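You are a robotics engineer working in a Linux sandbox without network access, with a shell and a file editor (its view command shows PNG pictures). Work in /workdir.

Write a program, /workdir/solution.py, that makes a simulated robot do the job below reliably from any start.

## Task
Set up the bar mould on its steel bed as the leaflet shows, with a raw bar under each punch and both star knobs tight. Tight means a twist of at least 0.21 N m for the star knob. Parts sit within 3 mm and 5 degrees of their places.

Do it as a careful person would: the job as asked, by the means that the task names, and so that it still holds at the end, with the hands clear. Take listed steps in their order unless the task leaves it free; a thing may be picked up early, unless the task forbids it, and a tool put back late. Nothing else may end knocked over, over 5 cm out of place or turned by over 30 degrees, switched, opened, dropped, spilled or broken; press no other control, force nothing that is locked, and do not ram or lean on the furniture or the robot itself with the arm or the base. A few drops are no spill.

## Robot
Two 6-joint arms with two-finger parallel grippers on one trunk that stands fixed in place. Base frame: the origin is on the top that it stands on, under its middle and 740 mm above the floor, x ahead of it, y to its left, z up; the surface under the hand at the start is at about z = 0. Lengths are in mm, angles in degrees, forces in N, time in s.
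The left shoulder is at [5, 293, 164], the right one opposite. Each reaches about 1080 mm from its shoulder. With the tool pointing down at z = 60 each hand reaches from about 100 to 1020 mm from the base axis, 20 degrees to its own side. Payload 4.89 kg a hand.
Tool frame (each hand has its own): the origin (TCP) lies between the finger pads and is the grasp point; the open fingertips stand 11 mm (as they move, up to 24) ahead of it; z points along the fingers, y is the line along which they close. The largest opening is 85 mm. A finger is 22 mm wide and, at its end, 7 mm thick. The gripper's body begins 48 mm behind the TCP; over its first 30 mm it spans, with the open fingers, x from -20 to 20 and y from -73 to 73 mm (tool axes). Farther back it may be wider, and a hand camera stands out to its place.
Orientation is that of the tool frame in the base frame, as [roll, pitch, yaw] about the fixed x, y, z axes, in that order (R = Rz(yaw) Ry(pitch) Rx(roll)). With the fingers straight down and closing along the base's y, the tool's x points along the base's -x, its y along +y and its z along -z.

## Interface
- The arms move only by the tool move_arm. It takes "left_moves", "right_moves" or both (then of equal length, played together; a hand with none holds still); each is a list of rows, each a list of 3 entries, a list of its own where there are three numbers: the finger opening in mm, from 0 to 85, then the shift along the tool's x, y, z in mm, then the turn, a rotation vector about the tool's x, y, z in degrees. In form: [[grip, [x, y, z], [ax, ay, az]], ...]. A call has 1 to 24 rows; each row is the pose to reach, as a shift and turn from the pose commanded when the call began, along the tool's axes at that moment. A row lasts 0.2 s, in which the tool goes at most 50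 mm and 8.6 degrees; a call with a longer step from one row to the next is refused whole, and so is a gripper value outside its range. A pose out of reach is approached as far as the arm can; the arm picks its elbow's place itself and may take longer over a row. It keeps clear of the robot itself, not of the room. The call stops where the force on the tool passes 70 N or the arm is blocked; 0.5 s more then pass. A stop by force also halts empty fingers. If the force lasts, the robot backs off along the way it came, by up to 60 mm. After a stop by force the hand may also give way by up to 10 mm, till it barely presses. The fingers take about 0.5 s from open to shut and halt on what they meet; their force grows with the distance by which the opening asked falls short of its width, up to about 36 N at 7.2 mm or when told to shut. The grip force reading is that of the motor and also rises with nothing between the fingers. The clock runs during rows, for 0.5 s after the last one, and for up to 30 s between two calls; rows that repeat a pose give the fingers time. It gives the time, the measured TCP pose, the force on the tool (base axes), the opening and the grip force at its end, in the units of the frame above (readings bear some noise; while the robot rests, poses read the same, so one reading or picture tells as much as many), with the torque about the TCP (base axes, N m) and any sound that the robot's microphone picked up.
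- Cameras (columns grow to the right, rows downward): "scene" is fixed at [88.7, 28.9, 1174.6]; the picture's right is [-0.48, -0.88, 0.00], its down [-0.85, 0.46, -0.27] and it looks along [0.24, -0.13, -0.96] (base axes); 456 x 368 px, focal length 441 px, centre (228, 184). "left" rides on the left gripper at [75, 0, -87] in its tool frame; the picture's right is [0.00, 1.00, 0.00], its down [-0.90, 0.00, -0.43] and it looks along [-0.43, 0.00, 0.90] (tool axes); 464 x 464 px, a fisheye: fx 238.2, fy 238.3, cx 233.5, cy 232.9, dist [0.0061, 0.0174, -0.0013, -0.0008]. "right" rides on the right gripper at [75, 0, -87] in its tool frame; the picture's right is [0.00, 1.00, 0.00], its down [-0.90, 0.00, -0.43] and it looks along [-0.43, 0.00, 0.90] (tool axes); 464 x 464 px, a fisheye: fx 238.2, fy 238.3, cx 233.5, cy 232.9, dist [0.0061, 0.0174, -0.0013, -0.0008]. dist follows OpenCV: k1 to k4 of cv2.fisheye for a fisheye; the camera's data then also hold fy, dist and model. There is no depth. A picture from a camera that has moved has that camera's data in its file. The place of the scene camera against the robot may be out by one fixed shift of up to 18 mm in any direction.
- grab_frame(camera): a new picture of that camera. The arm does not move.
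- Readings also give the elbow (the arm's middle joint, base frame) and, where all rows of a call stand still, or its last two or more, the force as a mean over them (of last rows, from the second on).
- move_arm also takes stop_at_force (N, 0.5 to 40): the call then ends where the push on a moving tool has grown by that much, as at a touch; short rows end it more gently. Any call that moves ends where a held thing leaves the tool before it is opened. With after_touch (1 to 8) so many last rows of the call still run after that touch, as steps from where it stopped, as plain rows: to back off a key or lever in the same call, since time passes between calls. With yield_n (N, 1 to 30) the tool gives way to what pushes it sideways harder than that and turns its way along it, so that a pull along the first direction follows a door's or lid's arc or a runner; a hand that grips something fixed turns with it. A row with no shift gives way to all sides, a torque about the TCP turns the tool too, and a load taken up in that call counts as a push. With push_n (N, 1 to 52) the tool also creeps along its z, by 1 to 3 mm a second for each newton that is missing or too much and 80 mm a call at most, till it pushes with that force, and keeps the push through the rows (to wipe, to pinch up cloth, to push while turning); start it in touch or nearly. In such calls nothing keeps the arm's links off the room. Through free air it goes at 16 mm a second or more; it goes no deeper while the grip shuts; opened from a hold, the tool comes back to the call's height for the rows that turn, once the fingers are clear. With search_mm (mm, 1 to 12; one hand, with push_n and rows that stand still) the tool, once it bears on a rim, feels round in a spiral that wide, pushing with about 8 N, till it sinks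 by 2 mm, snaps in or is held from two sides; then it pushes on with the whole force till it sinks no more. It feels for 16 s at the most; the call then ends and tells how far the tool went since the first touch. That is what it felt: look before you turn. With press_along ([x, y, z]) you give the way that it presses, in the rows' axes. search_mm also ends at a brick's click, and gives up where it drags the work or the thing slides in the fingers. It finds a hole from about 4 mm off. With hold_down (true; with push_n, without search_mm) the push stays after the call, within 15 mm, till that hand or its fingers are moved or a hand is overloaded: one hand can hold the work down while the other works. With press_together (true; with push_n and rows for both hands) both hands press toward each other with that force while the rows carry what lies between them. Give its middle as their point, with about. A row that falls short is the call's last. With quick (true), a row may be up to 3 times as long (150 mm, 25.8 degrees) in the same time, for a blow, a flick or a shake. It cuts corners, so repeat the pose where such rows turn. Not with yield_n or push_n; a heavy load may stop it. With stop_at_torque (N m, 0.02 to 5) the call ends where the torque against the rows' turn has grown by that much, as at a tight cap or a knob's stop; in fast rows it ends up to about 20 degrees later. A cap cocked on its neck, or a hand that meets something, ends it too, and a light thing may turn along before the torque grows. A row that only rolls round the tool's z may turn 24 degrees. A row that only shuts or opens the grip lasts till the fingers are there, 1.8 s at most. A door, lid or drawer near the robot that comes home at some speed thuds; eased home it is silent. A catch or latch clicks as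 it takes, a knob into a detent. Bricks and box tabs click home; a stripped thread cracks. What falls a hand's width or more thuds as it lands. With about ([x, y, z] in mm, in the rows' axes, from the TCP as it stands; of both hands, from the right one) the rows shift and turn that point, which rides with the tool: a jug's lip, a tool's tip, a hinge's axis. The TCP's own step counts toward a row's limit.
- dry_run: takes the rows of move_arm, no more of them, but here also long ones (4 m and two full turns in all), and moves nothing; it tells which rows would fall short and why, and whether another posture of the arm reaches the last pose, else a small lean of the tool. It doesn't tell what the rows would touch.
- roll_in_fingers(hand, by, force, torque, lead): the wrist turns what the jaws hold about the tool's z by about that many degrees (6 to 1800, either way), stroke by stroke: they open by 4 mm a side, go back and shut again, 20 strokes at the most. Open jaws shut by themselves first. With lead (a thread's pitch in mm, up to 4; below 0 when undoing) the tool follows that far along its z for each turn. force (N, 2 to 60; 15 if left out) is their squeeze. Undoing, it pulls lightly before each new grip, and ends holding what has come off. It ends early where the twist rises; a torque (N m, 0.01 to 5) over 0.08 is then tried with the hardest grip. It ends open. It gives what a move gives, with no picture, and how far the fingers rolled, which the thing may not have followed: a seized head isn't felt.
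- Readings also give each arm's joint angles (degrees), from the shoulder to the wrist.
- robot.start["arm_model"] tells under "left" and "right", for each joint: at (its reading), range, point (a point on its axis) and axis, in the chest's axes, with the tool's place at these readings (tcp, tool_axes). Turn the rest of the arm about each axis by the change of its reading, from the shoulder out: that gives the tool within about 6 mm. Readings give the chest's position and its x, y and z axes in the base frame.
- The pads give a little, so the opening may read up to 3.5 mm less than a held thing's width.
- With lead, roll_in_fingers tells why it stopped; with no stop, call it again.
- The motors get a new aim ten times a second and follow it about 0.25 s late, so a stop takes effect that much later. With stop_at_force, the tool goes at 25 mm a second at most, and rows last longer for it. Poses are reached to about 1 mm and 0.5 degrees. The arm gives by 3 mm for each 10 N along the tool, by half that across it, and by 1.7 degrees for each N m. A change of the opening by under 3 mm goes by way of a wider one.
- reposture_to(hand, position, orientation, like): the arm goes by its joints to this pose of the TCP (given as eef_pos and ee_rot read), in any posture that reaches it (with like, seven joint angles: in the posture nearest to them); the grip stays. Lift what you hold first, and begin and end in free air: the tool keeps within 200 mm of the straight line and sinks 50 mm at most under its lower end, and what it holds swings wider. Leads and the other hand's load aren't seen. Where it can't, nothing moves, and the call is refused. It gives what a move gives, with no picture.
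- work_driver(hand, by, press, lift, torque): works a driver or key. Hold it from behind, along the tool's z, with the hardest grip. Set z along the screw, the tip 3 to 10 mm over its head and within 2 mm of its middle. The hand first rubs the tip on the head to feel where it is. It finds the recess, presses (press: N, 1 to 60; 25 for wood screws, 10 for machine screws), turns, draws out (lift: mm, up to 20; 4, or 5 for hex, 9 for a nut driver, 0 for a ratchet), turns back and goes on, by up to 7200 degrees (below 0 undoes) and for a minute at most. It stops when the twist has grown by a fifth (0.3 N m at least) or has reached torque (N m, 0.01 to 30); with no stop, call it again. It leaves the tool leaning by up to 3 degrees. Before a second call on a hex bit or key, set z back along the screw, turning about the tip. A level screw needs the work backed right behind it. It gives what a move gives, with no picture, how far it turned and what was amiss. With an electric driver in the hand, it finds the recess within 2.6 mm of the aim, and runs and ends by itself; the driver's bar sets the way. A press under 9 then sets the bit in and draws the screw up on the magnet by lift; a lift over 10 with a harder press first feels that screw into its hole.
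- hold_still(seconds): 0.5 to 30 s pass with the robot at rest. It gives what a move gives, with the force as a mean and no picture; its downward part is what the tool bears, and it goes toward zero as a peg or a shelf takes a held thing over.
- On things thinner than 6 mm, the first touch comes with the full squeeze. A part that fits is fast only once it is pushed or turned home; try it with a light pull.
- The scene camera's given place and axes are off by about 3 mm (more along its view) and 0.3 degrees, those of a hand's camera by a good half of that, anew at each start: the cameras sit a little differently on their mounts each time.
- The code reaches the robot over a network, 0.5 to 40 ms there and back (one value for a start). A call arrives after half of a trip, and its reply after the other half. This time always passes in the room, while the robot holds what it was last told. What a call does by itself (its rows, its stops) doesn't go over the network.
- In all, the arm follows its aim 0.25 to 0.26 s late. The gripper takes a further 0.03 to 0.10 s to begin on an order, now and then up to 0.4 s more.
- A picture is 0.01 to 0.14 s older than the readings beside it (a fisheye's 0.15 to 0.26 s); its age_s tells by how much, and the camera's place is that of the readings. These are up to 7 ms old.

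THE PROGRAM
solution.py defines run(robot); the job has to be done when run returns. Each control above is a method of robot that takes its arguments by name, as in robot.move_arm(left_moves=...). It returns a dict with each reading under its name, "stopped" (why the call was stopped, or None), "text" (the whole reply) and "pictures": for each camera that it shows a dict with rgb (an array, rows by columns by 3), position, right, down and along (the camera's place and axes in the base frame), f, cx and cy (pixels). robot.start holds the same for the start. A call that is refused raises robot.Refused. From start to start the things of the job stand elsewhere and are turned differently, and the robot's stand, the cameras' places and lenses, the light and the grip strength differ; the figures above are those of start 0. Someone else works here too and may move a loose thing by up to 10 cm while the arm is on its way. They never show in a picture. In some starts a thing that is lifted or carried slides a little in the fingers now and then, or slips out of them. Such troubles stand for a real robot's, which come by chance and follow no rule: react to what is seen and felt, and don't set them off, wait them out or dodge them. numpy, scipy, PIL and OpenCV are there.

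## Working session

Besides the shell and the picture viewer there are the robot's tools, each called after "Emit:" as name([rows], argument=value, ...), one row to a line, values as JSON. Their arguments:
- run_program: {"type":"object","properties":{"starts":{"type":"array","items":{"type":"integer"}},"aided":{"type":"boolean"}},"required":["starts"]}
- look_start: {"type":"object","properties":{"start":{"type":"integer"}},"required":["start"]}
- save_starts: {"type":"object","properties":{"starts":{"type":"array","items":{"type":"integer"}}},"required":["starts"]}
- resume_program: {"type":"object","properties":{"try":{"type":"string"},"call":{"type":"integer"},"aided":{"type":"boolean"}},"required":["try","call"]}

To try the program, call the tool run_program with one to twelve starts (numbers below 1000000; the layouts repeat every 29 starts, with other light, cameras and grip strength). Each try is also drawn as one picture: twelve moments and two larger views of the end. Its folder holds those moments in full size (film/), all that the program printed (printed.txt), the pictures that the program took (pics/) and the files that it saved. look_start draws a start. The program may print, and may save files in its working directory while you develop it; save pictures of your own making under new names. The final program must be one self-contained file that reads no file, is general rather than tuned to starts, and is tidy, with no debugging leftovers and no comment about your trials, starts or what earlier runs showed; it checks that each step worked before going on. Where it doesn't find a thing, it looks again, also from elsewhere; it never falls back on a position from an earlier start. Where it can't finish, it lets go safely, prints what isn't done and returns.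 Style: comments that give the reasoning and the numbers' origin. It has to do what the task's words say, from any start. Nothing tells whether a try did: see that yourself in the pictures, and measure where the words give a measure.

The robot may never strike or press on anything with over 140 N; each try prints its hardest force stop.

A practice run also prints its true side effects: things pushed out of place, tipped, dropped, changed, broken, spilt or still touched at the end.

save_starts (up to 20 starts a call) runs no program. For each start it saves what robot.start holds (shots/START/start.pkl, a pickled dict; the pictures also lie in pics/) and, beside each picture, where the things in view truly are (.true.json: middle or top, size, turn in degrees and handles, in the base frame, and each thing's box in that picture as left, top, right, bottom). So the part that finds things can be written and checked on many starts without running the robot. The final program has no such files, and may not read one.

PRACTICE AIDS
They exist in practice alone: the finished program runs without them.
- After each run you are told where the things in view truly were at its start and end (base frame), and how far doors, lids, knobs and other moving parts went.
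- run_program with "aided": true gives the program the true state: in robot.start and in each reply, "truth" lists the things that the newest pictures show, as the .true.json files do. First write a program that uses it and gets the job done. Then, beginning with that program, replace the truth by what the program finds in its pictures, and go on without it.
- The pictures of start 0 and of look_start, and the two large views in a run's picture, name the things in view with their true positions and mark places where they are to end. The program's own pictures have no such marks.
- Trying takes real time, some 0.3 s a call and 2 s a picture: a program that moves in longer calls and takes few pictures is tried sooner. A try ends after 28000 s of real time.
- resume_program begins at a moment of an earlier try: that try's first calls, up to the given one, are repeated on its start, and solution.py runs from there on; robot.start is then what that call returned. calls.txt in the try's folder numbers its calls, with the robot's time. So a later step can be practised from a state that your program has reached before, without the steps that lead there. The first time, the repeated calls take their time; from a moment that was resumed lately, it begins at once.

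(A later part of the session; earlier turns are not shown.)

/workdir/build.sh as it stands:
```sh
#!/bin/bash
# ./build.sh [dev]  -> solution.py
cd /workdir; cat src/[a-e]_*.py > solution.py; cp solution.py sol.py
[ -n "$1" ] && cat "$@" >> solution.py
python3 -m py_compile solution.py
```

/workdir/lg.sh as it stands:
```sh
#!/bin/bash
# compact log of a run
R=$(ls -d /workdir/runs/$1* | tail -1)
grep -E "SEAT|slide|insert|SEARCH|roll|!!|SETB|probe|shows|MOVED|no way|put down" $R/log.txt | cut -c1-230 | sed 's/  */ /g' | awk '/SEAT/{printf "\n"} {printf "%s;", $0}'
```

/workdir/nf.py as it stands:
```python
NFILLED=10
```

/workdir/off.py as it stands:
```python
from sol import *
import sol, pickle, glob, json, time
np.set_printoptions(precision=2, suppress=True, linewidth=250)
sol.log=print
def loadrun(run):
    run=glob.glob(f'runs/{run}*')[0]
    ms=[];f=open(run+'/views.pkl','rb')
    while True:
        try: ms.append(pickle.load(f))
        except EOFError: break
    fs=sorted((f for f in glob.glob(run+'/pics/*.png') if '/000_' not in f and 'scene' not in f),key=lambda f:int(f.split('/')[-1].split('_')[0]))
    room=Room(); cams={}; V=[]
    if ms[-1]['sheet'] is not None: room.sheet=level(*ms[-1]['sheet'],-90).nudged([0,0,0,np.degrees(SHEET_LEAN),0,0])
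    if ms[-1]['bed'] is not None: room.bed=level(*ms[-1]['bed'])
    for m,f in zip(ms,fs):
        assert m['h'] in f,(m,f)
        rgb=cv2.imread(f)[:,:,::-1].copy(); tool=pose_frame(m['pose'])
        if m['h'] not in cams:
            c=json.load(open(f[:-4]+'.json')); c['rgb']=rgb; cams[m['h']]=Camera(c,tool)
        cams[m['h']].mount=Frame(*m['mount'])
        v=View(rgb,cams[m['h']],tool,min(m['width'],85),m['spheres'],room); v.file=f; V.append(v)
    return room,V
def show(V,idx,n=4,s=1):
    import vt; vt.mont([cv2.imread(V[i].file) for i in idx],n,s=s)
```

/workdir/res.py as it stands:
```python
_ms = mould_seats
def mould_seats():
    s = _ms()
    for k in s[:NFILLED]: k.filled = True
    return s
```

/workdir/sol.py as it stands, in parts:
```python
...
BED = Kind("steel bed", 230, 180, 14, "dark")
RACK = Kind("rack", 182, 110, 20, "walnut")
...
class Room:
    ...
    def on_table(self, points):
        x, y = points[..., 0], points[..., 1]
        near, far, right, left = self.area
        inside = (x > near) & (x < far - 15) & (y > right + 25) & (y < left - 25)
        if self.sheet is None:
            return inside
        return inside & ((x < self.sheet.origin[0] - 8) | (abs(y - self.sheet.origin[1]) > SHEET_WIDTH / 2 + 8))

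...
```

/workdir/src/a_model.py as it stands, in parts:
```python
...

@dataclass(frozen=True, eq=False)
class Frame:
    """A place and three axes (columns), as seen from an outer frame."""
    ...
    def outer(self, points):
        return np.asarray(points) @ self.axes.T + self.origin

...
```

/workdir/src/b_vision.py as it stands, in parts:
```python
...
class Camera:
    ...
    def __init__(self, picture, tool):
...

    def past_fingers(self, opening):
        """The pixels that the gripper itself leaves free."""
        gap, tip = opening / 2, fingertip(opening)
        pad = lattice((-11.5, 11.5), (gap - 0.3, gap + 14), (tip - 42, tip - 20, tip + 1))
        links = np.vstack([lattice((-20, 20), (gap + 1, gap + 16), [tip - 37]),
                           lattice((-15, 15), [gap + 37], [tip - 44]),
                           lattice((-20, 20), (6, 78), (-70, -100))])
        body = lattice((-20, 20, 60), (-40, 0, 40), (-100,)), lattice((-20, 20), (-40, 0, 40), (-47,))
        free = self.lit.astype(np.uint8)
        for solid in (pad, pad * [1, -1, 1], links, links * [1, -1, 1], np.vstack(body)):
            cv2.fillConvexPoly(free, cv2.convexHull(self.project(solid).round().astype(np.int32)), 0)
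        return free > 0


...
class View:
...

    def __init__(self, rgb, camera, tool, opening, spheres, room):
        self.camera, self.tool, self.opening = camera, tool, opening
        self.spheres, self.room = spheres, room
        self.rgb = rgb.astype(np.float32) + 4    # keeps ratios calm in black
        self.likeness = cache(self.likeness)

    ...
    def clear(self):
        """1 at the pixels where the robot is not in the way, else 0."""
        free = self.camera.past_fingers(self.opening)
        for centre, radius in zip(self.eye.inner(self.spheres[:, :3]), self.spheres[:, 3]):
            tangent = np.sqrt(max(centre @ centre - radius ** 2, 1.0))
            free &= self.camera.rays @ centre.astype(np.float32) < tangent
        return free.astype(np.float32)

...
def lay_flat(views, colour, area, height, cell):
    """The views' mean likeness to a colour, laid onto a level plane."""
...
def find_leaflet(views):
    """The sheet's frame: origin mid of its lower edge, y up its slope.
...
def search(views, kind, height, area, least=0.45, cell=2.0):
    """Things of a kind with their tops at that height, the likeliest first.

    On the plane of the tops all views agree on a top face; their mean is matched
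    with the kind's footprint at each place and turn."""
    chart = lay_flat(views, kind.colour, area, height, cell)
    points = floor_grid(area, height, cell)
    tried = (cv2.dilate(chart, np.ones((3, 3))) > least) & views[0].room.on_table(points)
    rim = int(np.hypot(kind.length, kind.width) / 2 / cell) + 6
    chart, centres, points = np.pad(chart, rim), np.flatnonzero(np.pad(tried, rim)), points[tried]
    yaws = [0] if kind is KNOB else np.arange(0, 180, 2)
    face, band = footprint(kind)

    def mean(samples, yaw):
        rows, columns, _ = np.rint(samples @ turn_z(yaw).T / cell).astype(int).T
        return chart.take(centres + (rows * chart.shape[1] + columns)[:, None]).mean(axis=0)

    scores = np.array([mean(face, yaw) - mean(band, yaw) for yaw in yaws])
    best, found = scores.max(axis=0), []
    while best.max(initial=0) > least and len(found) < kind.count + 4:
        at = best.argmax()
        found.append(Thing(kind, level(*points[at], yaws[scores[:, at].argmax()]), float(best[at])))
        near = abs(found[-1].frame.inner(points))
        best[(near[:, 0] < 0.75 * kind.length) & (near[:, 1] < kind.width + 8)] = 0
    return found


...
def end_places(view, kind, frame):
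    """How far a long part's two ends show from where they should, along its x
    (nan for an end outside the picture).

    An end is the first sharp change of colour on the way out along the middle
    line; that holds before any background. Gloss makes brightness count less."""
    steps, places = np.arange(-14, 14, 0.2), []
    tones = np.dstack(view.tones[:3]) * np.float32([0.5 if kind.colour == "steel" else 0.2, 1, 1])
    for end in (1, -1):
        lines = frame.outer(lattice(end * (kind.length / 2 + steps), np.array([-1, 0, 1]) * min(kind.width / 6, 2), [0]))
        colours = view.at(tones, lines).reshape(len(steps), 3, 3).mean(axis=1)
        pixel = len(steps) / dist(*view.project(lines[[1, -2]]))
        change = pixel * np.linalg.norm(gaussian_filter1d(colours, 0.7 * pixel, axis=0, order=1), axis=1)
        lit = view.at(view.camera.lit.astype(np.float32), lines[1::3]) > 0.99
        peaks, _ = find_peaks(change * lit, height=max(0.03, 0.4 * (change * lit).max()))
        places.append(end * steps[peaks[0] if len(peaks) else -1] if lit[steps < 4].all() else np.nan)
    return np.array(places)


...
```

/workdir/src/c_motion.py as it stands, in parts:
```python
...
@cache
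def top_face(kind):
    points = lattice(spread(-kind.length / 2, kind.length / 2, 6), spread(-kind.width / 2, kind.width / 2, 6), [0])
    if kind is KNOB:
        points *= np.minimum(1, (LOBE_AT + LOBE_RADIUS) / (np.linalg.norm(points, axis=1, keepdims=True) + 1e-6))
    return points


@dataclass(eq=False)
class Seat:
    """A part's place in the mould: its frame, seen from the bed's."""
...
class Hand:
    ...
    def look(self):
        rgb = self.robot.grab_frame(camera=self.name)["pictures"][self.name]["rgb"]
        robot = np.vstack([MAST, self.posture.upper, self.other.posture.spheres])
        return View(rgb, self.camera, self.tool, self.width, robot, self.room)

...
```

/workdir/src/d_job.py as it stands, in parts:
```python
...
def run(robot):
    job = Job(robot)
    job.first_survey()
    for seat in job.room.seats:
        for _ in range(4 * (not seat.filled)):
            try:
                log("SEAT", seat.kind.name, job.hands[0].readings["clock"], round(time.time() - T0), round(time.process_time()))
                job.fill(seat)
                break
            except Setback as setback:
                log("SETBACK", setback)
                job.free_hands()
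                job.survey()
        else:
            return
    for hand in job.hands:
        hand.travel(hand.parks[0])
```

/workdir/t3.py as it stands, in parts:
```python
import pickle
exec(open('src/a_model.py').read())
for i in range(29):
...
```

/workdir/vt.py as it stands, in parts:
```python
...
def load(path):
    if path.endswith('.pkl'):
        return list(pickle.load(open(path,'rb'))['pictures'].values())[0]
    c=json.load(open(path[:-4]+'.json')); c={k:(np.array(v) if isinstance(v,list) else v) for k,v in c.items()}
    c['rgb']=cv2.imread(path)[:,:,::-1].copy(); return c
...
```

```bash
cd /workdir && ls runs/022_start5/pics | grep png | tr '\n' ' '; sed -i "s/    room=Room(); cams={}; V=\[\]/    if int(run.split('\/')[-1][:3])>21: fs=fs[2:]\n    room=Room(); cams={}; V=[]/" off.py; cat > t5.py <<'E'
from off import *
room,V=loadrun('022')
room.sheet=find_leaflet(V); print(room.sheet)
for t in search(V,BED,14,room.area,least=0.1,cell=3): print(t.frame.origin,t.frame.yaw,t.score)
ch=lay_flat(V,'dark',room.area,14,2)
cv2.imwrite('v/m.png',cv2.resize((ch*255).astype(np.uint8)[::-1,::-1],None,fx=2,fy=2))
E
python3 t5.py
```

```text
406_right.png 407_left.png 408_right.png 412_left.png 414_left.png 416_left.png 418_left.png 421_right.png 424_right.png 426_right.png 428_right.png Traceback (most recent call last):
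  File "/workdir/t5.py", line 2, in <module>
    room,V=loadrun('022')
           ~~~~~~~^^^^^^^
  File "/workdir/off.py", line 17, in loadrun
    assert m['h'] in f,(m,f)
           ^^^^^^^^^^^
AssertionError: ({'n': 0, 'h': 'left', 'pose': array([568.8, 289.6, 309.4, 179.6,  -0.1, 180. ]), 'width': 84.5, 'spheres': array([[   0.  ,    0.  ,   15.  ,   52.  ],
       [   0.  ,    0.  ,   37.5 ,   52.  ],
       [   0.  ,    0.  ,   60.  ,   52.  ],
       [  45.  ,    0.  ,  100.  ,   32.  ],
       [  25.71,    0.  ,  100.  ,   32.  ],
       [   6.43,    0.  ,  100.  ,   32.  ],
       [ -12.86,    0.  ,  100.  ,   32.  ],
       [ -32.14,    0.  ,  100.  ,   32.  ],
       [ -51.43,    0.  ,  100.  ,   32.  ],
       [ -70.71,    0.  ,  100.  ,   32.  ],
       [ -90.  ,    0.  ,  100.  ,   32.  ],
       [   0.  ,    0.  ,  110.  ,   22.  ],
       [  -3.51,    0.  ,  124.04,   22.  ],
       [  -7.02,    0.  ,  138.09,   22.  ],
       [ -10.53,    0.  ,  152.13,   22.  ],
       [ -14.04,    0.  ,  166.17,   22.  ],
       [ -17.55,    0.  ,  180.21,   22.  ],
       [ -21.06,    0.  ,  194.26,   22.  ],
       [ -24.57,    0.  ,  208.3 ,   22.  ],
       [ -28.09,    0.  ,  222.34,   22.  ],
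       [ -31.6 ,    0.  ,  236.38,   22.  ],
       [ -35.11,    0.  ,  250.43,   22.  ],
       [ -38.62,    0.  ,  264.47,   22.  ],
       [ -42.13,    0.  ,  278.51,   22.  ],
       [ -45.64,    0.  ,  292.55,   22.  ],
       [ -49.15,    0.  ,  306.6 ,   22.  ],
       [ -52.66,    0.  ,  320.64,   22.  ],
       [ -56.17,    0.  ,  334.68,   22.  ],
       [ -59.68,    0.  ,  348.72,   22.  ],
       [ -63.19,    0.  ,  362.77,   22.  ],
       [ -66.7 ,    0.  ,  376.81,   22.  ],
       [ -70.21,    0.  ,  390.85,   22.  ],
       [ -73.72,    0.  ,  404.89,   22.  ],
       [ -77.23,    0.  ,  418.94,   22.  ],
       [ -80.74,    0.  ,  432.98,   22.  ],
       [ -84.26,    0.  ,  447.02,   22.  ],
       [ -87.77,    0.  ,  461.06,   22.  ],
       [ -91.28,    0.  ,  475.11,   22.  ],
       [ -94.79,    0.  ,  489.15,   22.  ],
       [ -98.3 ,    0.  ,  503.19,   22.  ],
       [-101.81,    0.  ,  517.23,   22.  ],
       [-105.32,    0.  ,  531.28,   22.  ],
       [-108.83,    0.  ,  545.32,   22.  ],
       [-112.34,    0.  ,  559.36,   22.  ],
       [-115.85,    0.  ,  573.4 ,   22.  ],
       [-119.36,    0.  ,  587.45,   22.  ],
       [-122.87,    0.  ,  601.49,   22.  ],
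       [-126.38,    0.  ,  615.53,   22.  ],
       [-129.89,    0.  ,  629.57,   22.  ],
       [-133.4 ,    0.  ,  643.62,   22.  ],
       [-136.91,    0.  ,  657.66,   22.  ],
       [-140.43,    0.  ,  671.7 ,   22.  ],
       [-143.94,    0.  ,  685.74,   22.  ],
       [-147.45,    0.  ,  699.79,   22.  ],
       [-150.96,    0.  ,  713.83,   22.  ],
       [-154.47,    0.  ,  727.87,   22.  ],
       [-157.98,    0.  ,  741.91,   22.  ],
       [-161.49,    0.  ,  755.96,   22.  ],
       [-165.  ,    0.  ,  770.  ,   22.  ],
       [  60.  ,  420.  ,    0.  ,   76.  ],
       [  60.  ,  420.  ,   10.  ,   76.  ],
       [  60.  ,  420.  ,   40.  ,   62.  ],
       [  60.  ,  420.  ,   76.  ,   62.  ],
       [  60.  ,  420.  ,  112.  ,   62.  ],
       [  60.  ,  420.  ,  148.  ,   62.  ],
       [  60.  ,  420.  ,  184.  ,   62.  ],
       [  60.  ,  420.  ,  164.  ,   66.  ],
       [  60.15,  380.5 ,  164.  ,   66.  ],
       [  60.3 ,  341.  ,  164.  ,   66.  ],
       [  60.44,  301.5 ,  164.  ,   66.  ],
       [  60.59,  262.  ,  164.  ,   66.  ],
       [  60.52,  282.  ,  164.  ,   54.  ],
       [  62.06,  282.01,  199.38,   54.  ],
       [  63.6 ,  282.01,  234.77,   54.  ],
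       [  65.14,  282.02,  270.15,   54.  ],
       [  66.68,  282.02,  305.53,   54.  ],
       [  68.22,  282.03,  340.92,   54.  ],
       [  69.76,  282.04,  376.3 ,   54.  ],
       [  71.3 ,  282.04,  411.68,   54.  ],
       [  72.84,  282.05,  447.07,   54.  ],
       [  74.38,  282.05,  482.45,   54.  ],
       [  75.91,  282.06,  517.83,   54.  ],
       [  77.45,  282.06,  553.22,   54.  ],
       [  78.99,  282.07,  588.6 ,   54.  ],
       [  60.  , -420.  ,    0.  ,   76.  ],
       [  60.  , -420.  ,   10.  ,   76.  ],
       [  60.  , -420.  ,   40.  ,   62.  ],
       [  60.  , -420.  ,   76.  ,   62.  ],
       [  60.  , -420.  ,  112.  ,   62.  ],
       [  60.  , -420.  ,  148.  ,   62.  ],
       [  60.  , -420.  ,  184.  ,   62.  ],
       [  60.  , -420.  ,  164.  ,   66.  ],
       [  61.95, -380.55,  164.  ,   66.  ],
       [  63.9 , -341.1 ,  164.  ,   66.  ],
       [  65.85, -301.64,  164.  ,   66.  ],
       [  67.8 , -262.19,  164.  ,   66.  ],
       [  66.81, -282.17,  164.  ,   54.  ],
       [  59.61, -281.81,  198.68,   54.  ],
       [  52.42, -281.46,  233.35,   54.  ],
       [  45.23, -281.1 ,  268.03,   54.  ],
       [  38.03, -280.75,  302.71,   54.  ],
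       [  30.84, -280.39,  337.38,   54.  ],
       [  23.64, -280.04,  372.06,   54.  ],
       [  16.45, -279.68,  406.74,   54.  ],
       [   9.25, -279.32,  441.41,   54.  ],
       [   2.06, -278.97,  476.09,   54.  ],
       [  -5.13, -278.61,  510.76,   54.  ],
       [ -12.33, -278.26,  545.44,   54.  ],
       [ -19.52, -277.9 ,  580.12,   54.  ],
       [ -26.33, -415.74,  580.12,   60.  ],
       [ -24.42, -377.03,  580.12,   60.  ],
       [ -22.51, -338.33,  580.12,   60.  ],
       [ -20.6 , -299.63,  580.12,   60.  ],
       [ -18.68, -260.92,  580.12,   60.  ],
       [ -26.33, -415.74,  580.12,   40.  ],
       [  -3.18, -416.88,  592.18,   40.  ],
       [  19.98, -418.02,  604.24,   40.  ],
       [  43.13, -419.17,  616.3 ,   40.  ],
       [  66.29, -420.31,  628.37,   40.  ],
       [  89.44, -421.45,  640.43,   40.  ],
       [ 112.6 , -422.6 ,  652.49,   40.  ],
       [ 135.75, -423.74,  664.55,   40.  ],
       [ 158.91, -424.89,  676.62,   40.  ],
       [ 182.06, -426.03,  688.68,   40.  ],
       [ 205.21, -427.17,  700.74,   40.  ],
       [ 228.37, -428.32,  712.8 ,   40.  ],
       [ 251.52, -429.46,  724.87,   40.  ],
       [ 274.68, -430.6 ,  736.93,   40.  ],
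       [ 297.83, -431.75,  748.99,   40.  ],
       [ 320.99, -432.89,  761.05,   40.  ],
       [ 320.49, -442.88,  761.05,   48.  ],
       [ 321.92, -414.12,  761.05,   48.  ],
       [ 323.34, -385.35,  761.05,   48.  ],
       [ 324.76, -356.59,  761.05,   48.  ],
       [ 326.18, -327.82,  761.05,   48.  ],
       [ 327.6 , -299.06,  761.05,   48.  ],
       [ 327.6 , -299.06,  761.05,   52.  ],
       [ 360.89, -300.7 ,  761.1 ,   52.  ],
       [ 394.18, -302.34,  761.15,   52.  ],
       [ 427.48, -303.99,  761.19,   52.  ],
       [ 427.45, -304.12,  779.19,   46.  ],
       [ 427.5 , -303.92,  750.86,   46.  ],
       [ 427.55, -303.72,  722.53,   46.  ],
       [ 427.59, -303.52,  694.2 ,   46.  ],
       [ 427.64, -303.32,  665.86,   46.  ],
       [ 427.69, -303.13,  637.53,   46.  ],
       [ 427.74, -302.93,  609.2 ,   46.  ],
       [ 427.87, -302.44,  539.2 ,   26.  ],
       [ 417.13, -302.52,  550.61,   26.  ],
       [ 406.4 , -302.6 ,  562.02,   26.  ],
       [ 395.66, -302.68,  573.43,   26.  ],
       [ 384.93, -302.76,  584.84,   26.  ],
       [ 374.19, -302.84,  596.25,   26.  ],
       [ 363.46, -302.92,  607.66,   26.  ],
       [ 352.73, -303.  ,  619.07,   26.  ],
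       [ 427.79, -347.75,  583.88,   30.  ],
       [ 427.79, -329.75,  584.01,   30.  ],
       [ 427.79, -311.75,  584.14,   30.  ],
       [ 427.79, -293.75,  584.26,   30.  ],
       [ 427.79, -275.75,  584.39,   30.  ],
       [ 427.79, -257.75,  584.51,   30.  ]]), 'mount': (array([ 74.95,  -0.15, -87.13]), array([[-0.  , -0.9 , -0.43],
       [ 1.  , -0.  , -0.  ],
       [-0.  , -0.43,  0.9 ]])), 'sheet': None, 'bed': None}, 'runs/022_start5/pics/408_right.png')
```

View /workdir/v/m.png

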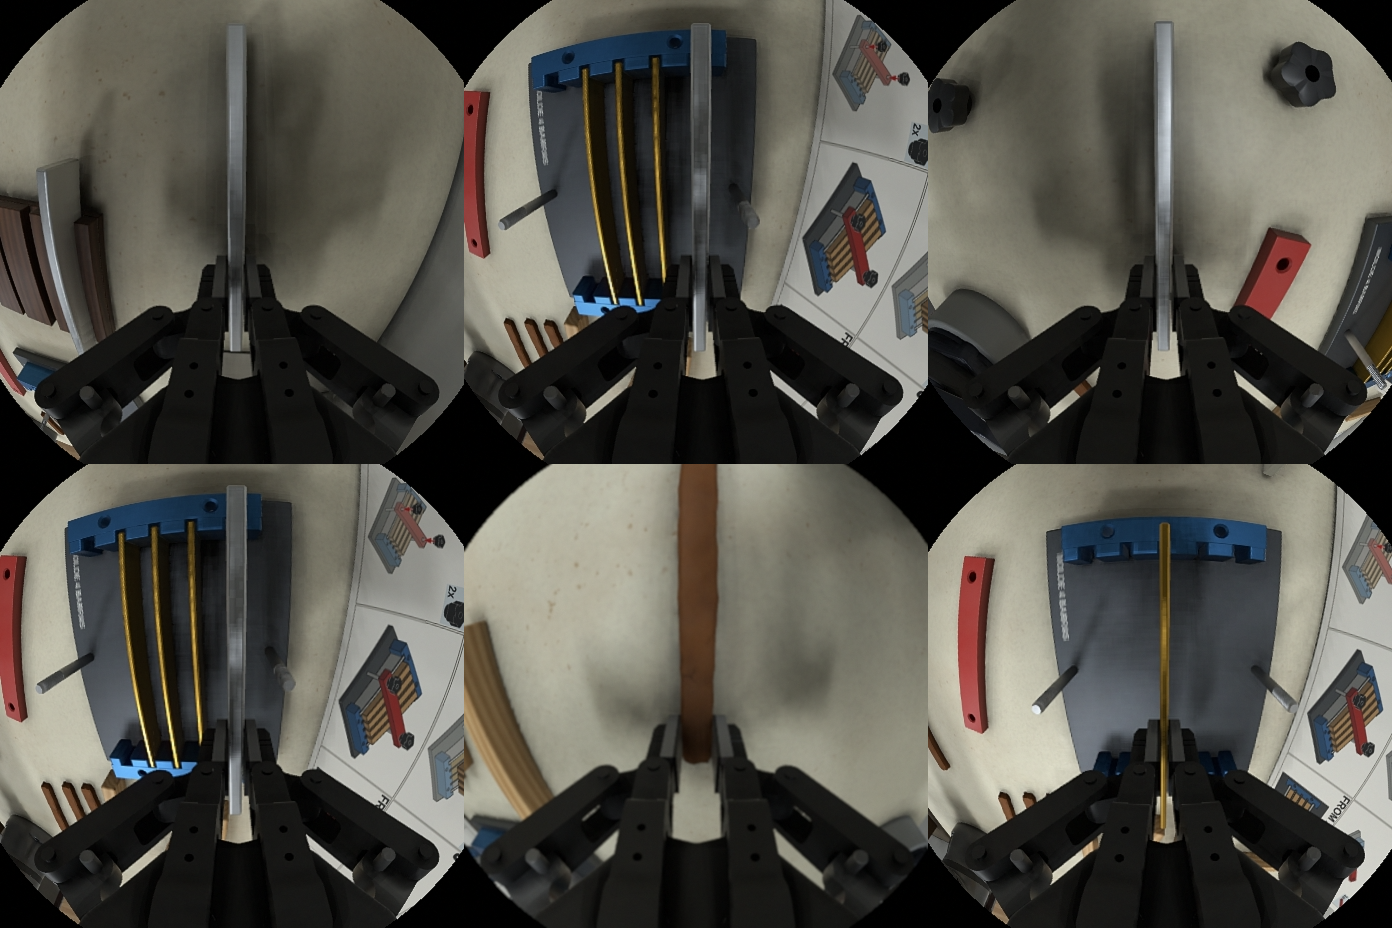

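```bash
cd /workdir && sed -i "s/>21: fs=fs\[2:\]/>21: fs=fs[len(fs)-len(ms):]/; s/assert m\['h'\] in f,(m,f)/assert m['h'] in f,f/" off.py; python3 t5.py 2>&1 | tail -8 | cut -c1-200
```

```text
Frame(origin=array([564.,  -0.,   0.]), axes=array([[ 0.  ,  0.53, -0.85],
       [-1.  ,  0.  , -0.  ],
       [ 0.  ,  0.85,  0.53]]))
[432. -51.  14.] 94.0 0.5068306922912598
[423. 123.  14.] 92.0 0.3200248181819916
```

View /workdir/v/m.png

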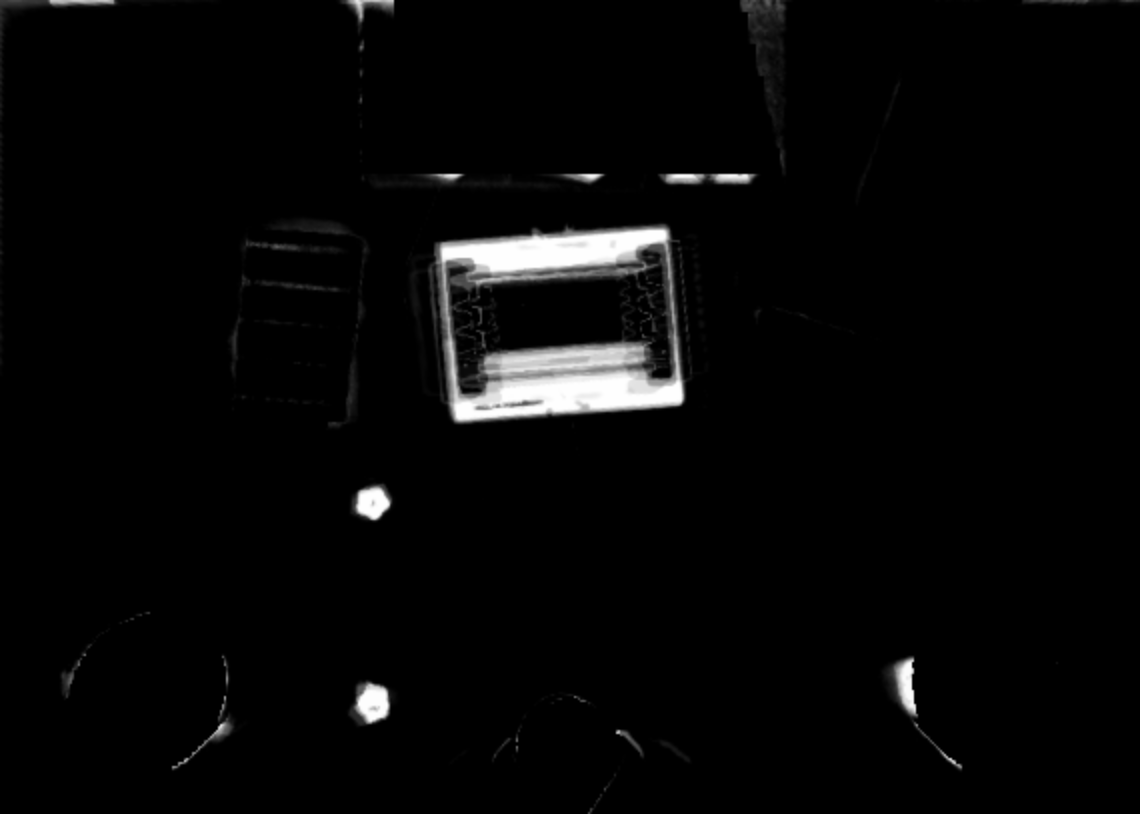

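```bash
cd /workdir && python3 - <<'E'
s=open('src/b_vision.py').read()
s=s.replace('''    tried = (cv2.dilate(chart, np.ones((3, 3))) > least) & views[0].room.on_table(points)
''','''    covered = 3 + int(0.8 * kind.width / cell) * (kind in (BED, RACK))    # parts stand on their middles
    tried = (cv2.dilate(chart, np.ones((covered, covered))) > least) & views[0].room.on_table(points)
''')
open('src/b_vision.py','w').write(s)
E
./build.sh dev.py res.py nf.py; python3 t5.py | tail -3
```

```text
[435. 192.  14.] 6.000000000000001 0.13440069556236267
[129. 219.  14.] 132.0 0.12128299474716187
[ 441. -174.   14.] 4.0 0.1103171780705452
```

Emit:
resume_program(try="021_start5", call=365)

```text
start 5: the program ran to its end; ended at 559 s after 50 calls; force stops 0; side effects: none; picture: runs/023_start5/film.png
truly, at the start (base frame, mm): steel mould bed middle [431.0, 9.0, 41.0], turned -85.0 degrees; slotted end block middle [178.0, 254.0, 15.0], turned 165.0 degrees; slotted end block middle [266.0, 366.0, 15.0], turned 172.0 degrees; brass divider middle [353.0, 281.0, 23.0], turned -95.0 degrees; brass divider middle [391.0, 278.0, 23.0], turned -95.0 degrees; brass divider middle [429.0, 275.0, 23.0], turned -95.0 degrees; thick side wall middle [606.0, 333.0, 15.0], turned -83.0 degrees; thick side wall middle [504.0, 269.0, 23.0], turned -95.0 degrees; raw paste bar middle [205.0, -276.0, 6.0], turned -97.0 degrees; wooden punch middle [347.0, -220.0, 16.0], turned 86.0 degrees; raw paste bar middle [259.0, -262.0, 6.0], turned -93.0 degrees; wooden punch middle [416.0, -271.0, 16.0], turned -107.0 degrees; raw paste bar middle [299.0, -255.0, 6.0], turned -90.0 degrees; wooden punch middle [477.0, -251.0, 16.0], turned -91.0 degrees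; raw paste bar middle [91.0, -92.0, 6.0], turned 100.0 degrees; wooden punch middle [627.0, -328.0, 16.0], turned 161.0 degrees
truly, at the end (base frame, mm): steel mould bed middle [431.0, 9.0, 41.0], turned -85.0 degrees; slotted end block middle [423.0, 103.0, 29.0], turned 96.0 degrees; slotted end block middle [439.0, -86.0, 29.0], turned -85.0 degrees; brass divider middle [453.0, 11.0, 29.0], turned -85.0 degrees; brass divider middle [431.0, 8.0, 29.0], turned -85.0 degrees; brass divider middle [409.0, 6.0, 29.0], turned -85.0 degrees; thick side wall middle [478.0, 14.0, 29.0], turned -85.0 degrees; thick side wall middle [384.0, 3.0, 29.0], turned -85.0 degrees; raw paste bar middle [205.0, -276.0, 6.0], turned -97.0 degrees; wooden punch middle [347.0, -220.0, 16.0], turned 86.0 degrees; raw paste bar middle [419.0, 6.0, 20.0], turned -85.0 degrees; wooden punch middle [416.0, -271.0, 16.0], turned -107.0 degrees; raw paste bar middle [464.0, 11.0, 20.0], turned -86.0 degrees; wooden punch middle [477.0, -251.0, 16.0], turned -91.0 degrees; raw paste bar middle [441.0, 9.0, 20.0], turned 95.0 degrees; wooden punch middle [627.0, -328.0, 16.0], turned 161.0 degrees
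```

```bash
cd /workdir && cat runs/023_start5/log.txt | cut -c1-200; cat runs/023_start5/printed.txt; tail -5 runs/023_start5/calls.txt
```

```text
<0><1><2><3><4><5><6><7><8><9><10><11><12><13><14><15>bed [430.55   8.23  14.  ] 94.73 0.17 sheet [564. -16.   0.]
stock raw bar [(203, -278, 11, 83, 0.53)]
stock punch [(477, -252, 32, 89, 0.73), (346, -221, 32, 86, 0.71), (416, -271, 32, 72, 0.69), (628, -329, 32, 161, 0.69)]
stock clamp bar [(237, 12, 14, 77, 0.75)]
stock star knob [(251, 196, 21, -25, 0.84), (50, 196, 21, 24, 0.8), (88, -334, 22, 0, 0.22)]
411 555.2 s move_arm
412 555.2 s grab_frame
413 555.3 s dry_run
414 559.4 s move_arm
415 559.4 s grab_frame
```

```bash
cd /workdir && python3 - <<'E'
s=open('src/d_job.py').read()
s=s.replace('''    for seat in job.room.seats:
        for _ in range(4 * (not seat.filled)):''','''    for seat in [seat for seat in job.room.seats if not seat.filled]:
        for _ in range(3):''')
open('src/d_job.py','w').write(s)
E
./build.sh dev.py res.py nf.py
```

```text
(no output)
```

Emit:
resume_program(try="021_start5", call=365)

```text
start 5: the program ran to its end; ended at 986 s after 358 calls; force stops 0; side effects: none; picture: runs/024_start5/film.png
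truly, at the start (base frame, mm): steel mould bed middle [431.0, 9.0, 41.0], turned -85.0 degrees; slotted end block middle [178.0, 254.0, 15.0], turned 165.0 degrees; slotted end block middle [266.0, 366.0, 15.0], turned 172.0 degrees; brass divider middle [353.0, 281.0, 23.0], turned -95.0 degrees; brass divider middle [391.0, 278.0, 23.0], turned -95.0 degrees; brass divider middle [429.0, 275.0, 23.0], turned -95.0 degrees; thick side wall middle [606.0, 333.0, 15.0], turned -83.0 degrees; thick side wall middle [504.0, 269.0, 23.0], turned -95.0 degrees; raw paste bar middle [205.0, -276.0, 6.0], turned -97.0 degrees; wooden punch middle [347.0, -220.0, 16.0], turned 86.0 degrees; raw paste bar middle [259.0, -262.0, 6.0], turned -93.0 degrees; wooden punch middle [416.0, -271.0, 16.0], turned -107.0 degrees; raw paste bar middle [299.0, -255.0, 6.0], turned -90.0 degrees; wooden punch middle [477.0, -251.0, 16.0], turned -91.0 degrees; raw paste bar middle [91.0, -92.0, 6.0], turned 100.0 degrees; wooden punch middle [627.0, -328.0, 16.0], turned 161.0 degrees
truly, at the end (base frame, mm): steel mould bed middle [431.0, 9.0, 41.0], turned -85.0 degrees; slotted end block middle [423.0, 103.0, 29.0], turned 95.0 degrees; slotted end block middle [439.0, -86.0, 29.0], turned -85.0 degrees; brass divider middle [453.0, 11.0, 29.0], turned -85.0 degrees; brass divider middle [431.0, 8.0, 29.0], turned -85.0 degrees; brass divider middle [409.0, 6.0, 29.0], turned -85.0 degrees; thick side wall middle [478.0, 14.0, 29.0], turned -85.0 degrees; thick side wall middle [384.0, 3.0, 29.0], turned -85.0 degrees; wooden punch middle [420.0, 8.0, 42.0], turned 95.0 degrees; wooden punch middle [465.0, 13.0, 42.0], turned -85.0 degrees; wooden punch middle [442.0, 10.0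, 42.0], turned -85.0 degrees; wooden punch middle [398.0, 5.0, 42.0], turned 95.0 degrees; red clamp bar middle [239.0, 13.0, 7.0], turned -13.0 degrees; star knob middle [251.0, 197.0, 11.0], turned 138.0 degrees; star knob middle [50.0, 196.0, 11.0], turned 112.0 degrees
```

```bash
cd /workdir && ./lg.sh 024; echo; grep -A6 "SEAT clamp" runs/024_start5/log.txt | cut -c1-200
```

```text
SEAT raw bar 559.40 55 14; BED MOVED; BED MOVED; BED MOVED;<31><32><33><34><35> slide [0.4 nan] 16.80; insert 0.60 False; probe 0.16; probe 0.07; shows 0.92;
SEAT punch 697.50 165 20; slide [ 0.4 -1.2] 17.80; insert -0.10 False; probe -0.44; probe -0.34; shows 0.92;
SEAT punch 734.00 195 22; slide [0.4 2.6] 17.50; insert 0.10 False; probe -0.44; probe -0.34; shows 0.90;
SEAT punch 770.50 234 24; slide [ 0.8 -1.2] 17.70; insert -0.90 False; probe -0.34; probe -0.54; shows 0.87;
SEAT punch 807.50 278 26; slide [ 0.4 -0.4] 17.70; insert -0.50 False; probe -0.24; probe -0.44; shows 0.97;
SEAT clamp bar 847.10 327 27;SETBACK the fingers missed the clamp bar;
SEAT clamp bar 897.20 381 38;SETBACK the clamp bar is not where it was seen;
SEAT clamp bar 942.30 430 46;SETBACK the clamp bar is not where it was seen;
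SEAT clamp bar 847.10 327 27
<53>  sight clamp bar [238.05  13.16  14.  ] 76.81 [1. 1. 1. 1.] moved [ 0.25 -0.28  0.  ] 0.94
  ends [ 0.4 13.4]
  grip left [15.   -0.   12.87] [241.47  27.76  26.87 180.     0.   256.81] 40 858.30
  closed 28.00 41.6 [ 0.83 -0.66  0.83 -0.1  -0.4   0.09]
<54>  held [-13.4  12.8]
SETBACK the fingers missed the clamp bar
--
SEAT clamp bar 897.20 381 38
<63>  sight clamp bar [239.09  13.07  14.  ] 76.60 [1. 1. 1. 1.] moved [-0.23 -0.58  0.  ] 0.93
  ends [-13.   13.4]
SETBACK the clamp bar is not where it was seen
<64><65><66><67><68><69><70><71>stock clamp bar [(238, 13, 13, 77, 0.74)]
stock star knob [(251, 197, 22, -25, 0.87), (50, 196, 21, 23, 0.82), (88, -334, 22, 0, 0.27)]
SEAT clamp bar 942.30 430 46
<72>  sight clamp bar [239.47  13.36  14.  ] 77.01 [1. 1. 1. 1.] moved [ 0.19 -0.88  0.  ] 0.94
  ends [-13.2  13.4]
SETBACK the clamp bar is not where it was seen
<73><74><75><76><77><78><79><80>stock clamp bar [(238, 13, 14, 77, 0.73)]
stock star knob [(251, 197, 22, -25, 0.86), (50, 197, 21, 24, 0.83), (88, -334, 22, 0, 0.25)]
```

```bash
cd /workdir && grep -h " bed \[" runs/024_start5/log.txt runs/021_start5/log.txt | cut -c1-120; cat > t5.py <<'E'
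from off import *
room,V=loadrun('024')
show(V,[18,39,47,51,52,53],3,s=1)
E
python3 t5.py
```

```text
<18>  bed [ 0.02 -0.1   0.02] -0.23 [0.   0.96  nan 0.98]
<19><20><21><22><23><24>  bed [-0.01 -0.19 -0.  ] -0.13 [0.   0.99  nan 0.98]
<25><26><27><28><29><30>  bed [ 0.   -0.18  0.  ] -0.16 [0.   0.96  nan 0.98]
<36>  bed [-0.43 -0.16 -0.  ] -0.07 [1.   0.95 0.5  0.99]
<39>  bed [ 0.17 -0.27  0.  ] 0.01 [0.   0.96 1.   0.95]
<40>  bed [ 0.06  0.52 -0.  ] 0.10 [1.   0.99 0.9  0.96]
<43>  bed [-0.01 -0.22  0.  ] -0.09 [0.   0.97 1.   0.97]
<44>  bed [-0.18 -0.12 -0.  ] 0.02 [1.   0.99 1.   0.99]
<47>  bed [ 0.64  0.23 -0.  ] -0.06 [0.   1.   1.   0.95]
<48>  bed [-0.13 -0.33  0.  ] 0.14 [1.   0.97 1.   0.96]
<51>  bed [-0.51  0.06  0.  ] -0.08 [0.   0.98 1.   0.97]
<52>  bed [ 0.08  0.12 -0.  ] -0.07 [1.   0.97 1.   0.99]
<18>  bed [-0.22  0.96  0.  ] -0.00 [1.   0.97 0.93 1.  ]
<19>  bed [ 0.37 -0.53 -0.  ] -0.05 [1.   1.   1.   0.99]
<22>  bed [ 0.44 -0.42 -0.  ] 0.02 [nan 1.  1.  0.9]
<23>  bed [-0.64  0.14 -0.  ] 0.11 [1. 1. 1. 1.]
<26>  bed [ 0.09 -0.17 -0.  ] -0.15 [1.   1.    nan 0.94]
<27>  bed [0.07 0.12 0.  ] -0.03 [1.   0.97 1.   0.96]
<30>  bed [0.19 0.05 0.01] 0.00 [1.   0.97  nan 0.98]
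<31>  bed [-0.12 -0.07  0.  ] 0.02 [1.   0.96 1.   0.95]
<34>  bed [-0.04  0.05  0.01] -0.01 [1.   0.94 0.   0.97]
<35>  bed [-0.46  0.18 -0.  ] 0.04 [1.   0.93 1.   0.96]
<38>  bed [ 0.34 -0.29  0.  ] -0.07 [0.58 0.99 0.2  0.97]
<49>  bed [0.48 0.03 0.  ] 0.09 [0.58 0.99 0.4  0.95]
<50>  bed [-0.21 -0.08  0.  ] -0.04 [1.   0.97 1.   0.96]
<53>  bed [-0.99  0.13 -0.01] -0.18 [0.62 0.92 0.   0.97]
<54>  bed [ 0.76 -0.01 -0.  ] 0.08 [0.8  0.99 1.   0.97]
<57>  bed [ 0.25  0.21 -0.  ] 0.20 [0.   0.98 1.   0.97]
<58>  bed [-0.27 -0.29 -0.  ] 0.03 [1.   0.99 1.   0.97]
<61>  bed [-0.35 -0.03  0.  ] -0.13 [0.   0.98 0.83 0.98]
<62>  bed [ 0.08 -0.24 -0.  ] 0.03 [1.   0.97 0.6  0.99]
<65>  bed [ 1.14  0.17 -0.  ] 0.03 [0.   1.   1.   0.96]
<66>  bed [-0.63 -0.03 -0.  ] 0.07 [1.   1.   1.   0.96]
```

View /workdir/v/m.png

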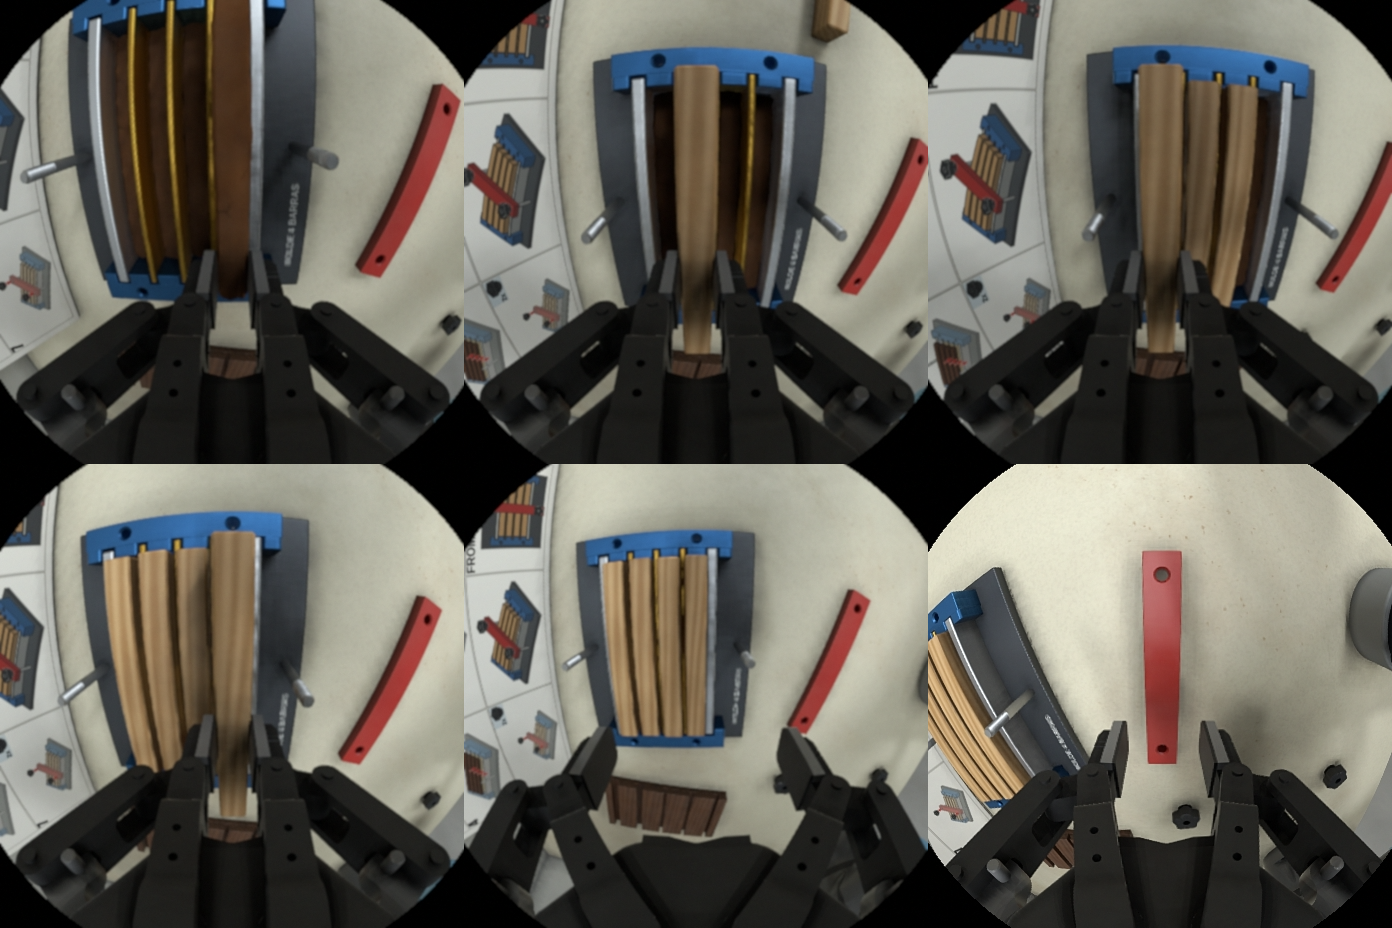

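```bash
cd /workdir && python3 - <<'E'
s=open('src/b_vision.py').read()
s=s.replace("np.arange(-14, 14, 0.2), []","np.arange(-8, 14, 0.2), []    # the clamp's holes begin 12 mm from its ends")
s=s.replace('''    def past_fingers(self, opening):
        """The pixels that the gripper itself leaves free."""''','''    def past_fingers(self, opening, load):
        """The pixels that the gripper itself and its load leave free."""''')
s=s.replace('''        free = self.lit.astype(np.uint8)
        for solid in (pad, pad * [1, -1, 1], links, links * [1, -1, 1], np.vstack(body)):
''','''        solids = [pad, pad * [1, -1, 1], links, links * [1, -1, 1], np.vstack(body)]
        if load:
            solids.append(load.frame.outer(top_face(load.kind) * [1.03, 1.2, 1]))
        free = self.lit.astype(np.uint8)
        for solid in solids:
''')
s=s.replace('''    def __init__(self, rgb, camera, tool, opening, spheres, room):
        self.camera, self.tool, self.opening = camera, tool, opening
''','''    def __init__(self, rgb, camera, tool, opening, spheres, room, load=None):
        self.camera, self.tool, self.opening, self.load = camera, tool, opening, load
''')
s=s.replace("self.camera.past_fingers(self.opening)","self.camera.past_fingers(self.opening, self.load)")
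open('src/b_vision.py','w').write(s)
s=open('src/c_motion.py').read()
s=s.replace("self.width, robot, self.room)","self.width, robot, self.room, self.load)")
tf=s[s.index("@cache\ndef top_face"):s.index("@dataclass(eq=False)\nclass Seat")]
s=s.replace(tf,"")
open('src/c_motion.py','w').write(s)
s=open('src/a_model.py').read()
s=s.replace("@dataclass(frozen=True, eq=False)\nclass Frame",tf+"@dataclass(frozen=True, eq=False)\nclass Frame")
open('src/a_model.py','w').write(s)
E
echo "NFILLED=15" > nf.py; ./build.sh dev.py res.py nf.py; grep " 847.1 s" runs/024_start5/calls.txt
```

```text
634 847.1 s move_arm
635 847.1 s grab_frame
```

Emit:
resume_program(try="024_start5", call=635)

```text
start 5: the program ran to its end; ended at 1368 s after 187 calls; force stops 0; side effects: none; picture: runs/025_start5/film.png
truly, at the start (base frame, mm): steel mould bed middle [431.0, 9.0, 41.0], turned -85.0 degrees; slotted end block middle [178.0, 254.0, 15.0], turned 165.0 degrees; slotted end block middle [266.0, 366.0, 15.0], turned 172.0 degrees; brass divider middle [353.0, 281.0, 23.0], turned -95.0 degrees; brass divider middle [391.0, 278.0, 23.0], turned -95.0 degrees; brass divider middle [429.0, 275.0, 23.0], turned -95.0 degrees; thick side wall middle [606.0, 333.0, 15.0], turned -83.0 degrees; thick side wall middle [504.0, 269.0, 23.0], turned -95.0 degrees; raw paste bar middle [205.0, -276.0, 6.0], turned -97.0 degrees; wooden punch middle [347.0, -220.0, 16.0], turned 86.0 degrees; raw paste bar middle [259.0, -262.0, 6.0], turned -93.0 degrees; wooden punch middle [416.0, -271.0, 16.0], turned -107.0 degrees; raw paste bar middle [299.0, -255.0, 6.0], turned -90.0 degrees; wooden punch middle [477.0, -251.0, 16.0], turned -91.0 degrees; raw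 paste bar middle [91.0, -92.0, 6.0], turned 100.0 degrees; wooden punch middle [627.0, -328.0, 16.0], turned 161.0 degrees
truly, at the end (base frame, mm): steel mould bed middle [430.0, 9.0, 41.0], turned -85.0 degrees; slotted end block middle [423.0, 103.0, 29.0], turned 95.0 degrees; slotted end block middle [439.0, -86.0, 29.0], turned -85.0 degrees; brass divider middle [453.0, 11.0, 29.0], turned -85.0 degrees; brass divider middle [430.0, 8.0, 29.0], turned -85.0 degrees; brass divider middle [409.0, 6.0, 29.0], turned -85.0 degrees; thick side wall middle [477.0, 14.0, 29.0], turned -85.0 degrees; thick side wall middle [384.0, 4.0, 29.0], turned -85.0 degrees; wooden punch middle [419.0, 8.0, 42.0], turned 95.0 degrees; wooden punch middle [464.0, 13.0, 42.0], turned -85.0 degrees; wooden punch middle [442.0, 10.0, 42.0], turned -85.0 degrees; wooden punch middle [398.0, 5.0, 42.0], turned 95.0 degrees; red clamp bar middle [430.0, 8.0, 69.0], turned -85.0 degrees; star knob middle [355.0, 2.0, 80.0], turned -155.0 degrees; star knob middle [497.0, 71.0, 25.0], turned -164.0 degrees
```

```bash
cd /workdir && grep -v "^stock" runs/025_start5/log.txt | cut -c1-600
```

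```text
<0><1><2><3><4><5><6><7><8><9><10><11><12><13><14><15>bed [430.55   8.5   14.  ] 94.83 0.14 sheet [564.  -0.   0.]
SEAT clamp bar 920.70 402 13
<16>  sight clamp bar [237.82  12.83  14.  ] 76.83 [1. 1. 1. 1.] moved [-0.24 -0.29  0.  ] 0.94
  ends [ 0.  -0.2]
  grip left [15.   -0.   12.87] [241.24  27.44  26.87 180.     0.   256.83] 40 942.60
  closed 28.00 41.6 [-0.64  0.56  0.63 -0.1  -0.1  -0.03]
<17>  held [ 0.4 -1.6]
<18>  bed [0.06 0.21 0.  ] -0.08 [1. 1. 1. 1.]
  slide [-0.2 -0.6] 28.00
  lined [ 0.11 -0.42 28.8   0.    0.2  -0.25]
  insert -0.10 False
<19>  bed [ 0.21 -0.2   0.  ] 0.04 [1.   0.88 1.   0.86]
  shows 0.85
SEAT star knob 965.80 435 15
<20>  sight star knob [251.4  196.07  22.  ] -24.82 [ 1. nan nan nan] moved [ 0.61 -0.44  0.  ] 0.94
  grip left [ 0.    0.   13.64] [251.4  196.07  35.64 180.    -0.   155.18] 45 972.50
  closed 32.90 41.6 [-1.3   0.83 -0.24  0.2   0.   -0.18]
<21>  held [0. 0.]
<22>  bed [-0.3  -1.79  0.  ] 0.09 [1.   1.   1.   0.17]
  slide [0. 0.] 32.90
  lined [ 0.38 -0.21 14.    0.2   0.    0.12]
  insert 7.30 True
   !! 1052.20 ['fingers rolled: 1070.0', 'strokes: 7']
  roll [   0.98   -0.51    4.4    -0.6     0.   -170.18] None 49.10 [ 0.   -0.01  0.  ] {'left_mean force': [-0.22, -0.02, 0.04], 'right_mean force': [0.12, -0.18, 0.01], 'fingers rolled': 1070.0, 'strokes': 7}
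   !! 1114.40 ['fingers rolled: 900.0', 'strokes: 6']
  roll [   0.08   -0.51    1.9    -0.3    -0.1  -170.48] None 49.10 [ 0.01  0.02 -0.02] {'left_mean force': [-0.11, 0.09, -0.15], 'right_mean force': [0.2, 0.32, 0.08], 'fingers rolled': 900.0, 'strokes': 6}
   !! 1185.80 ['fingers rolled: 856.0', 'strokes: 7', 'stopped: the twist at the wrist rose to the torque asked for']
  roll [  0.18  -0.11  -1.2   -0.     0.6  -80.28] the twist at the wrist rose to the torque asked for 49.10 [ 0.    0.   -0.04] {'left_mean force': [0.08, 0.11, -0.13], 'right_mean force': [0.11, 0.11, 0.14], 'fingers rolled': 856.0, 'strokes': 7}
<23>  bed [0.23 2.42 0.  ] -0.19 [1.   0.87 1.   0.83]
  shows 0.91
SEAT star knob 1189.60 679 20
<24>  sight star knob [ 50.73 196.    22.  ] 22.28 [ 1. nan nan nan] moved [ 0.54  0.13 -0.  ] 0.95
  grip right [ 0.    0.   13.64] [ 50.73 196.    35.64 180.    -0.   202.28] 45 1203.70
  closed 32.80 41.5 [0.67 0.6  0.26 0.3  0.4  0.32]
<25>  held [0. 0.]
<26>  bed [0.18 0.04 0.  ] 0.40 [1.   0.82 1.   0.79]
  slide [0. 0.] 32.80
  lined [-0.54  0.15 16.3   0.    0.1  -0.09]
  insert 12.30 True
   !! 1274.30 ['fingers rolled: 690.0', 'strokes: 5', 'stopped: the grip shut on nothing']
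  roll [ 0.06  2.75 15.9   0.1   0.9  30.41] the grip shut on nothing 0.00 [ 0.   -0.03 -0.01] {'left_mean force': [0.04, 0.16, -0.03], 'right_mean force': [0.22, 0.02, -0.05], 'fingers rolled': 690.0, 'strokes': 5}
<27>  bed [-0.03 -0.52  0.  ] -0.23 [1.   0.84 1.   0.86]
  shows 0.08
SETBACK the star knob is not in its place
<28><29><30><31><32><33><34><35>stock star knob [(86, -336, 22, 0, 0.24)]
SEAT star knob 1309.20 789 29
SETBACK no star knob was found within reach
<36><37><38><39><40><41><42><43>stock star knob [(86, -336, 22, 0, 0.27)]
SEAT star knob 1338.80 814 35
SETBACK no star knob was found within reach
<44><45><46><47><48><49><50><51>stock star knob [(88, -334, 22, 0, 0.26)]
```

```bash
cd /workdir && cat > t5.py <<'E'
from off import *
room,V=loadrun('025')
show(V,[19,21,22,23,26,27],3,s=1)
E
python3 t5.py
```

```text
(no output)
```

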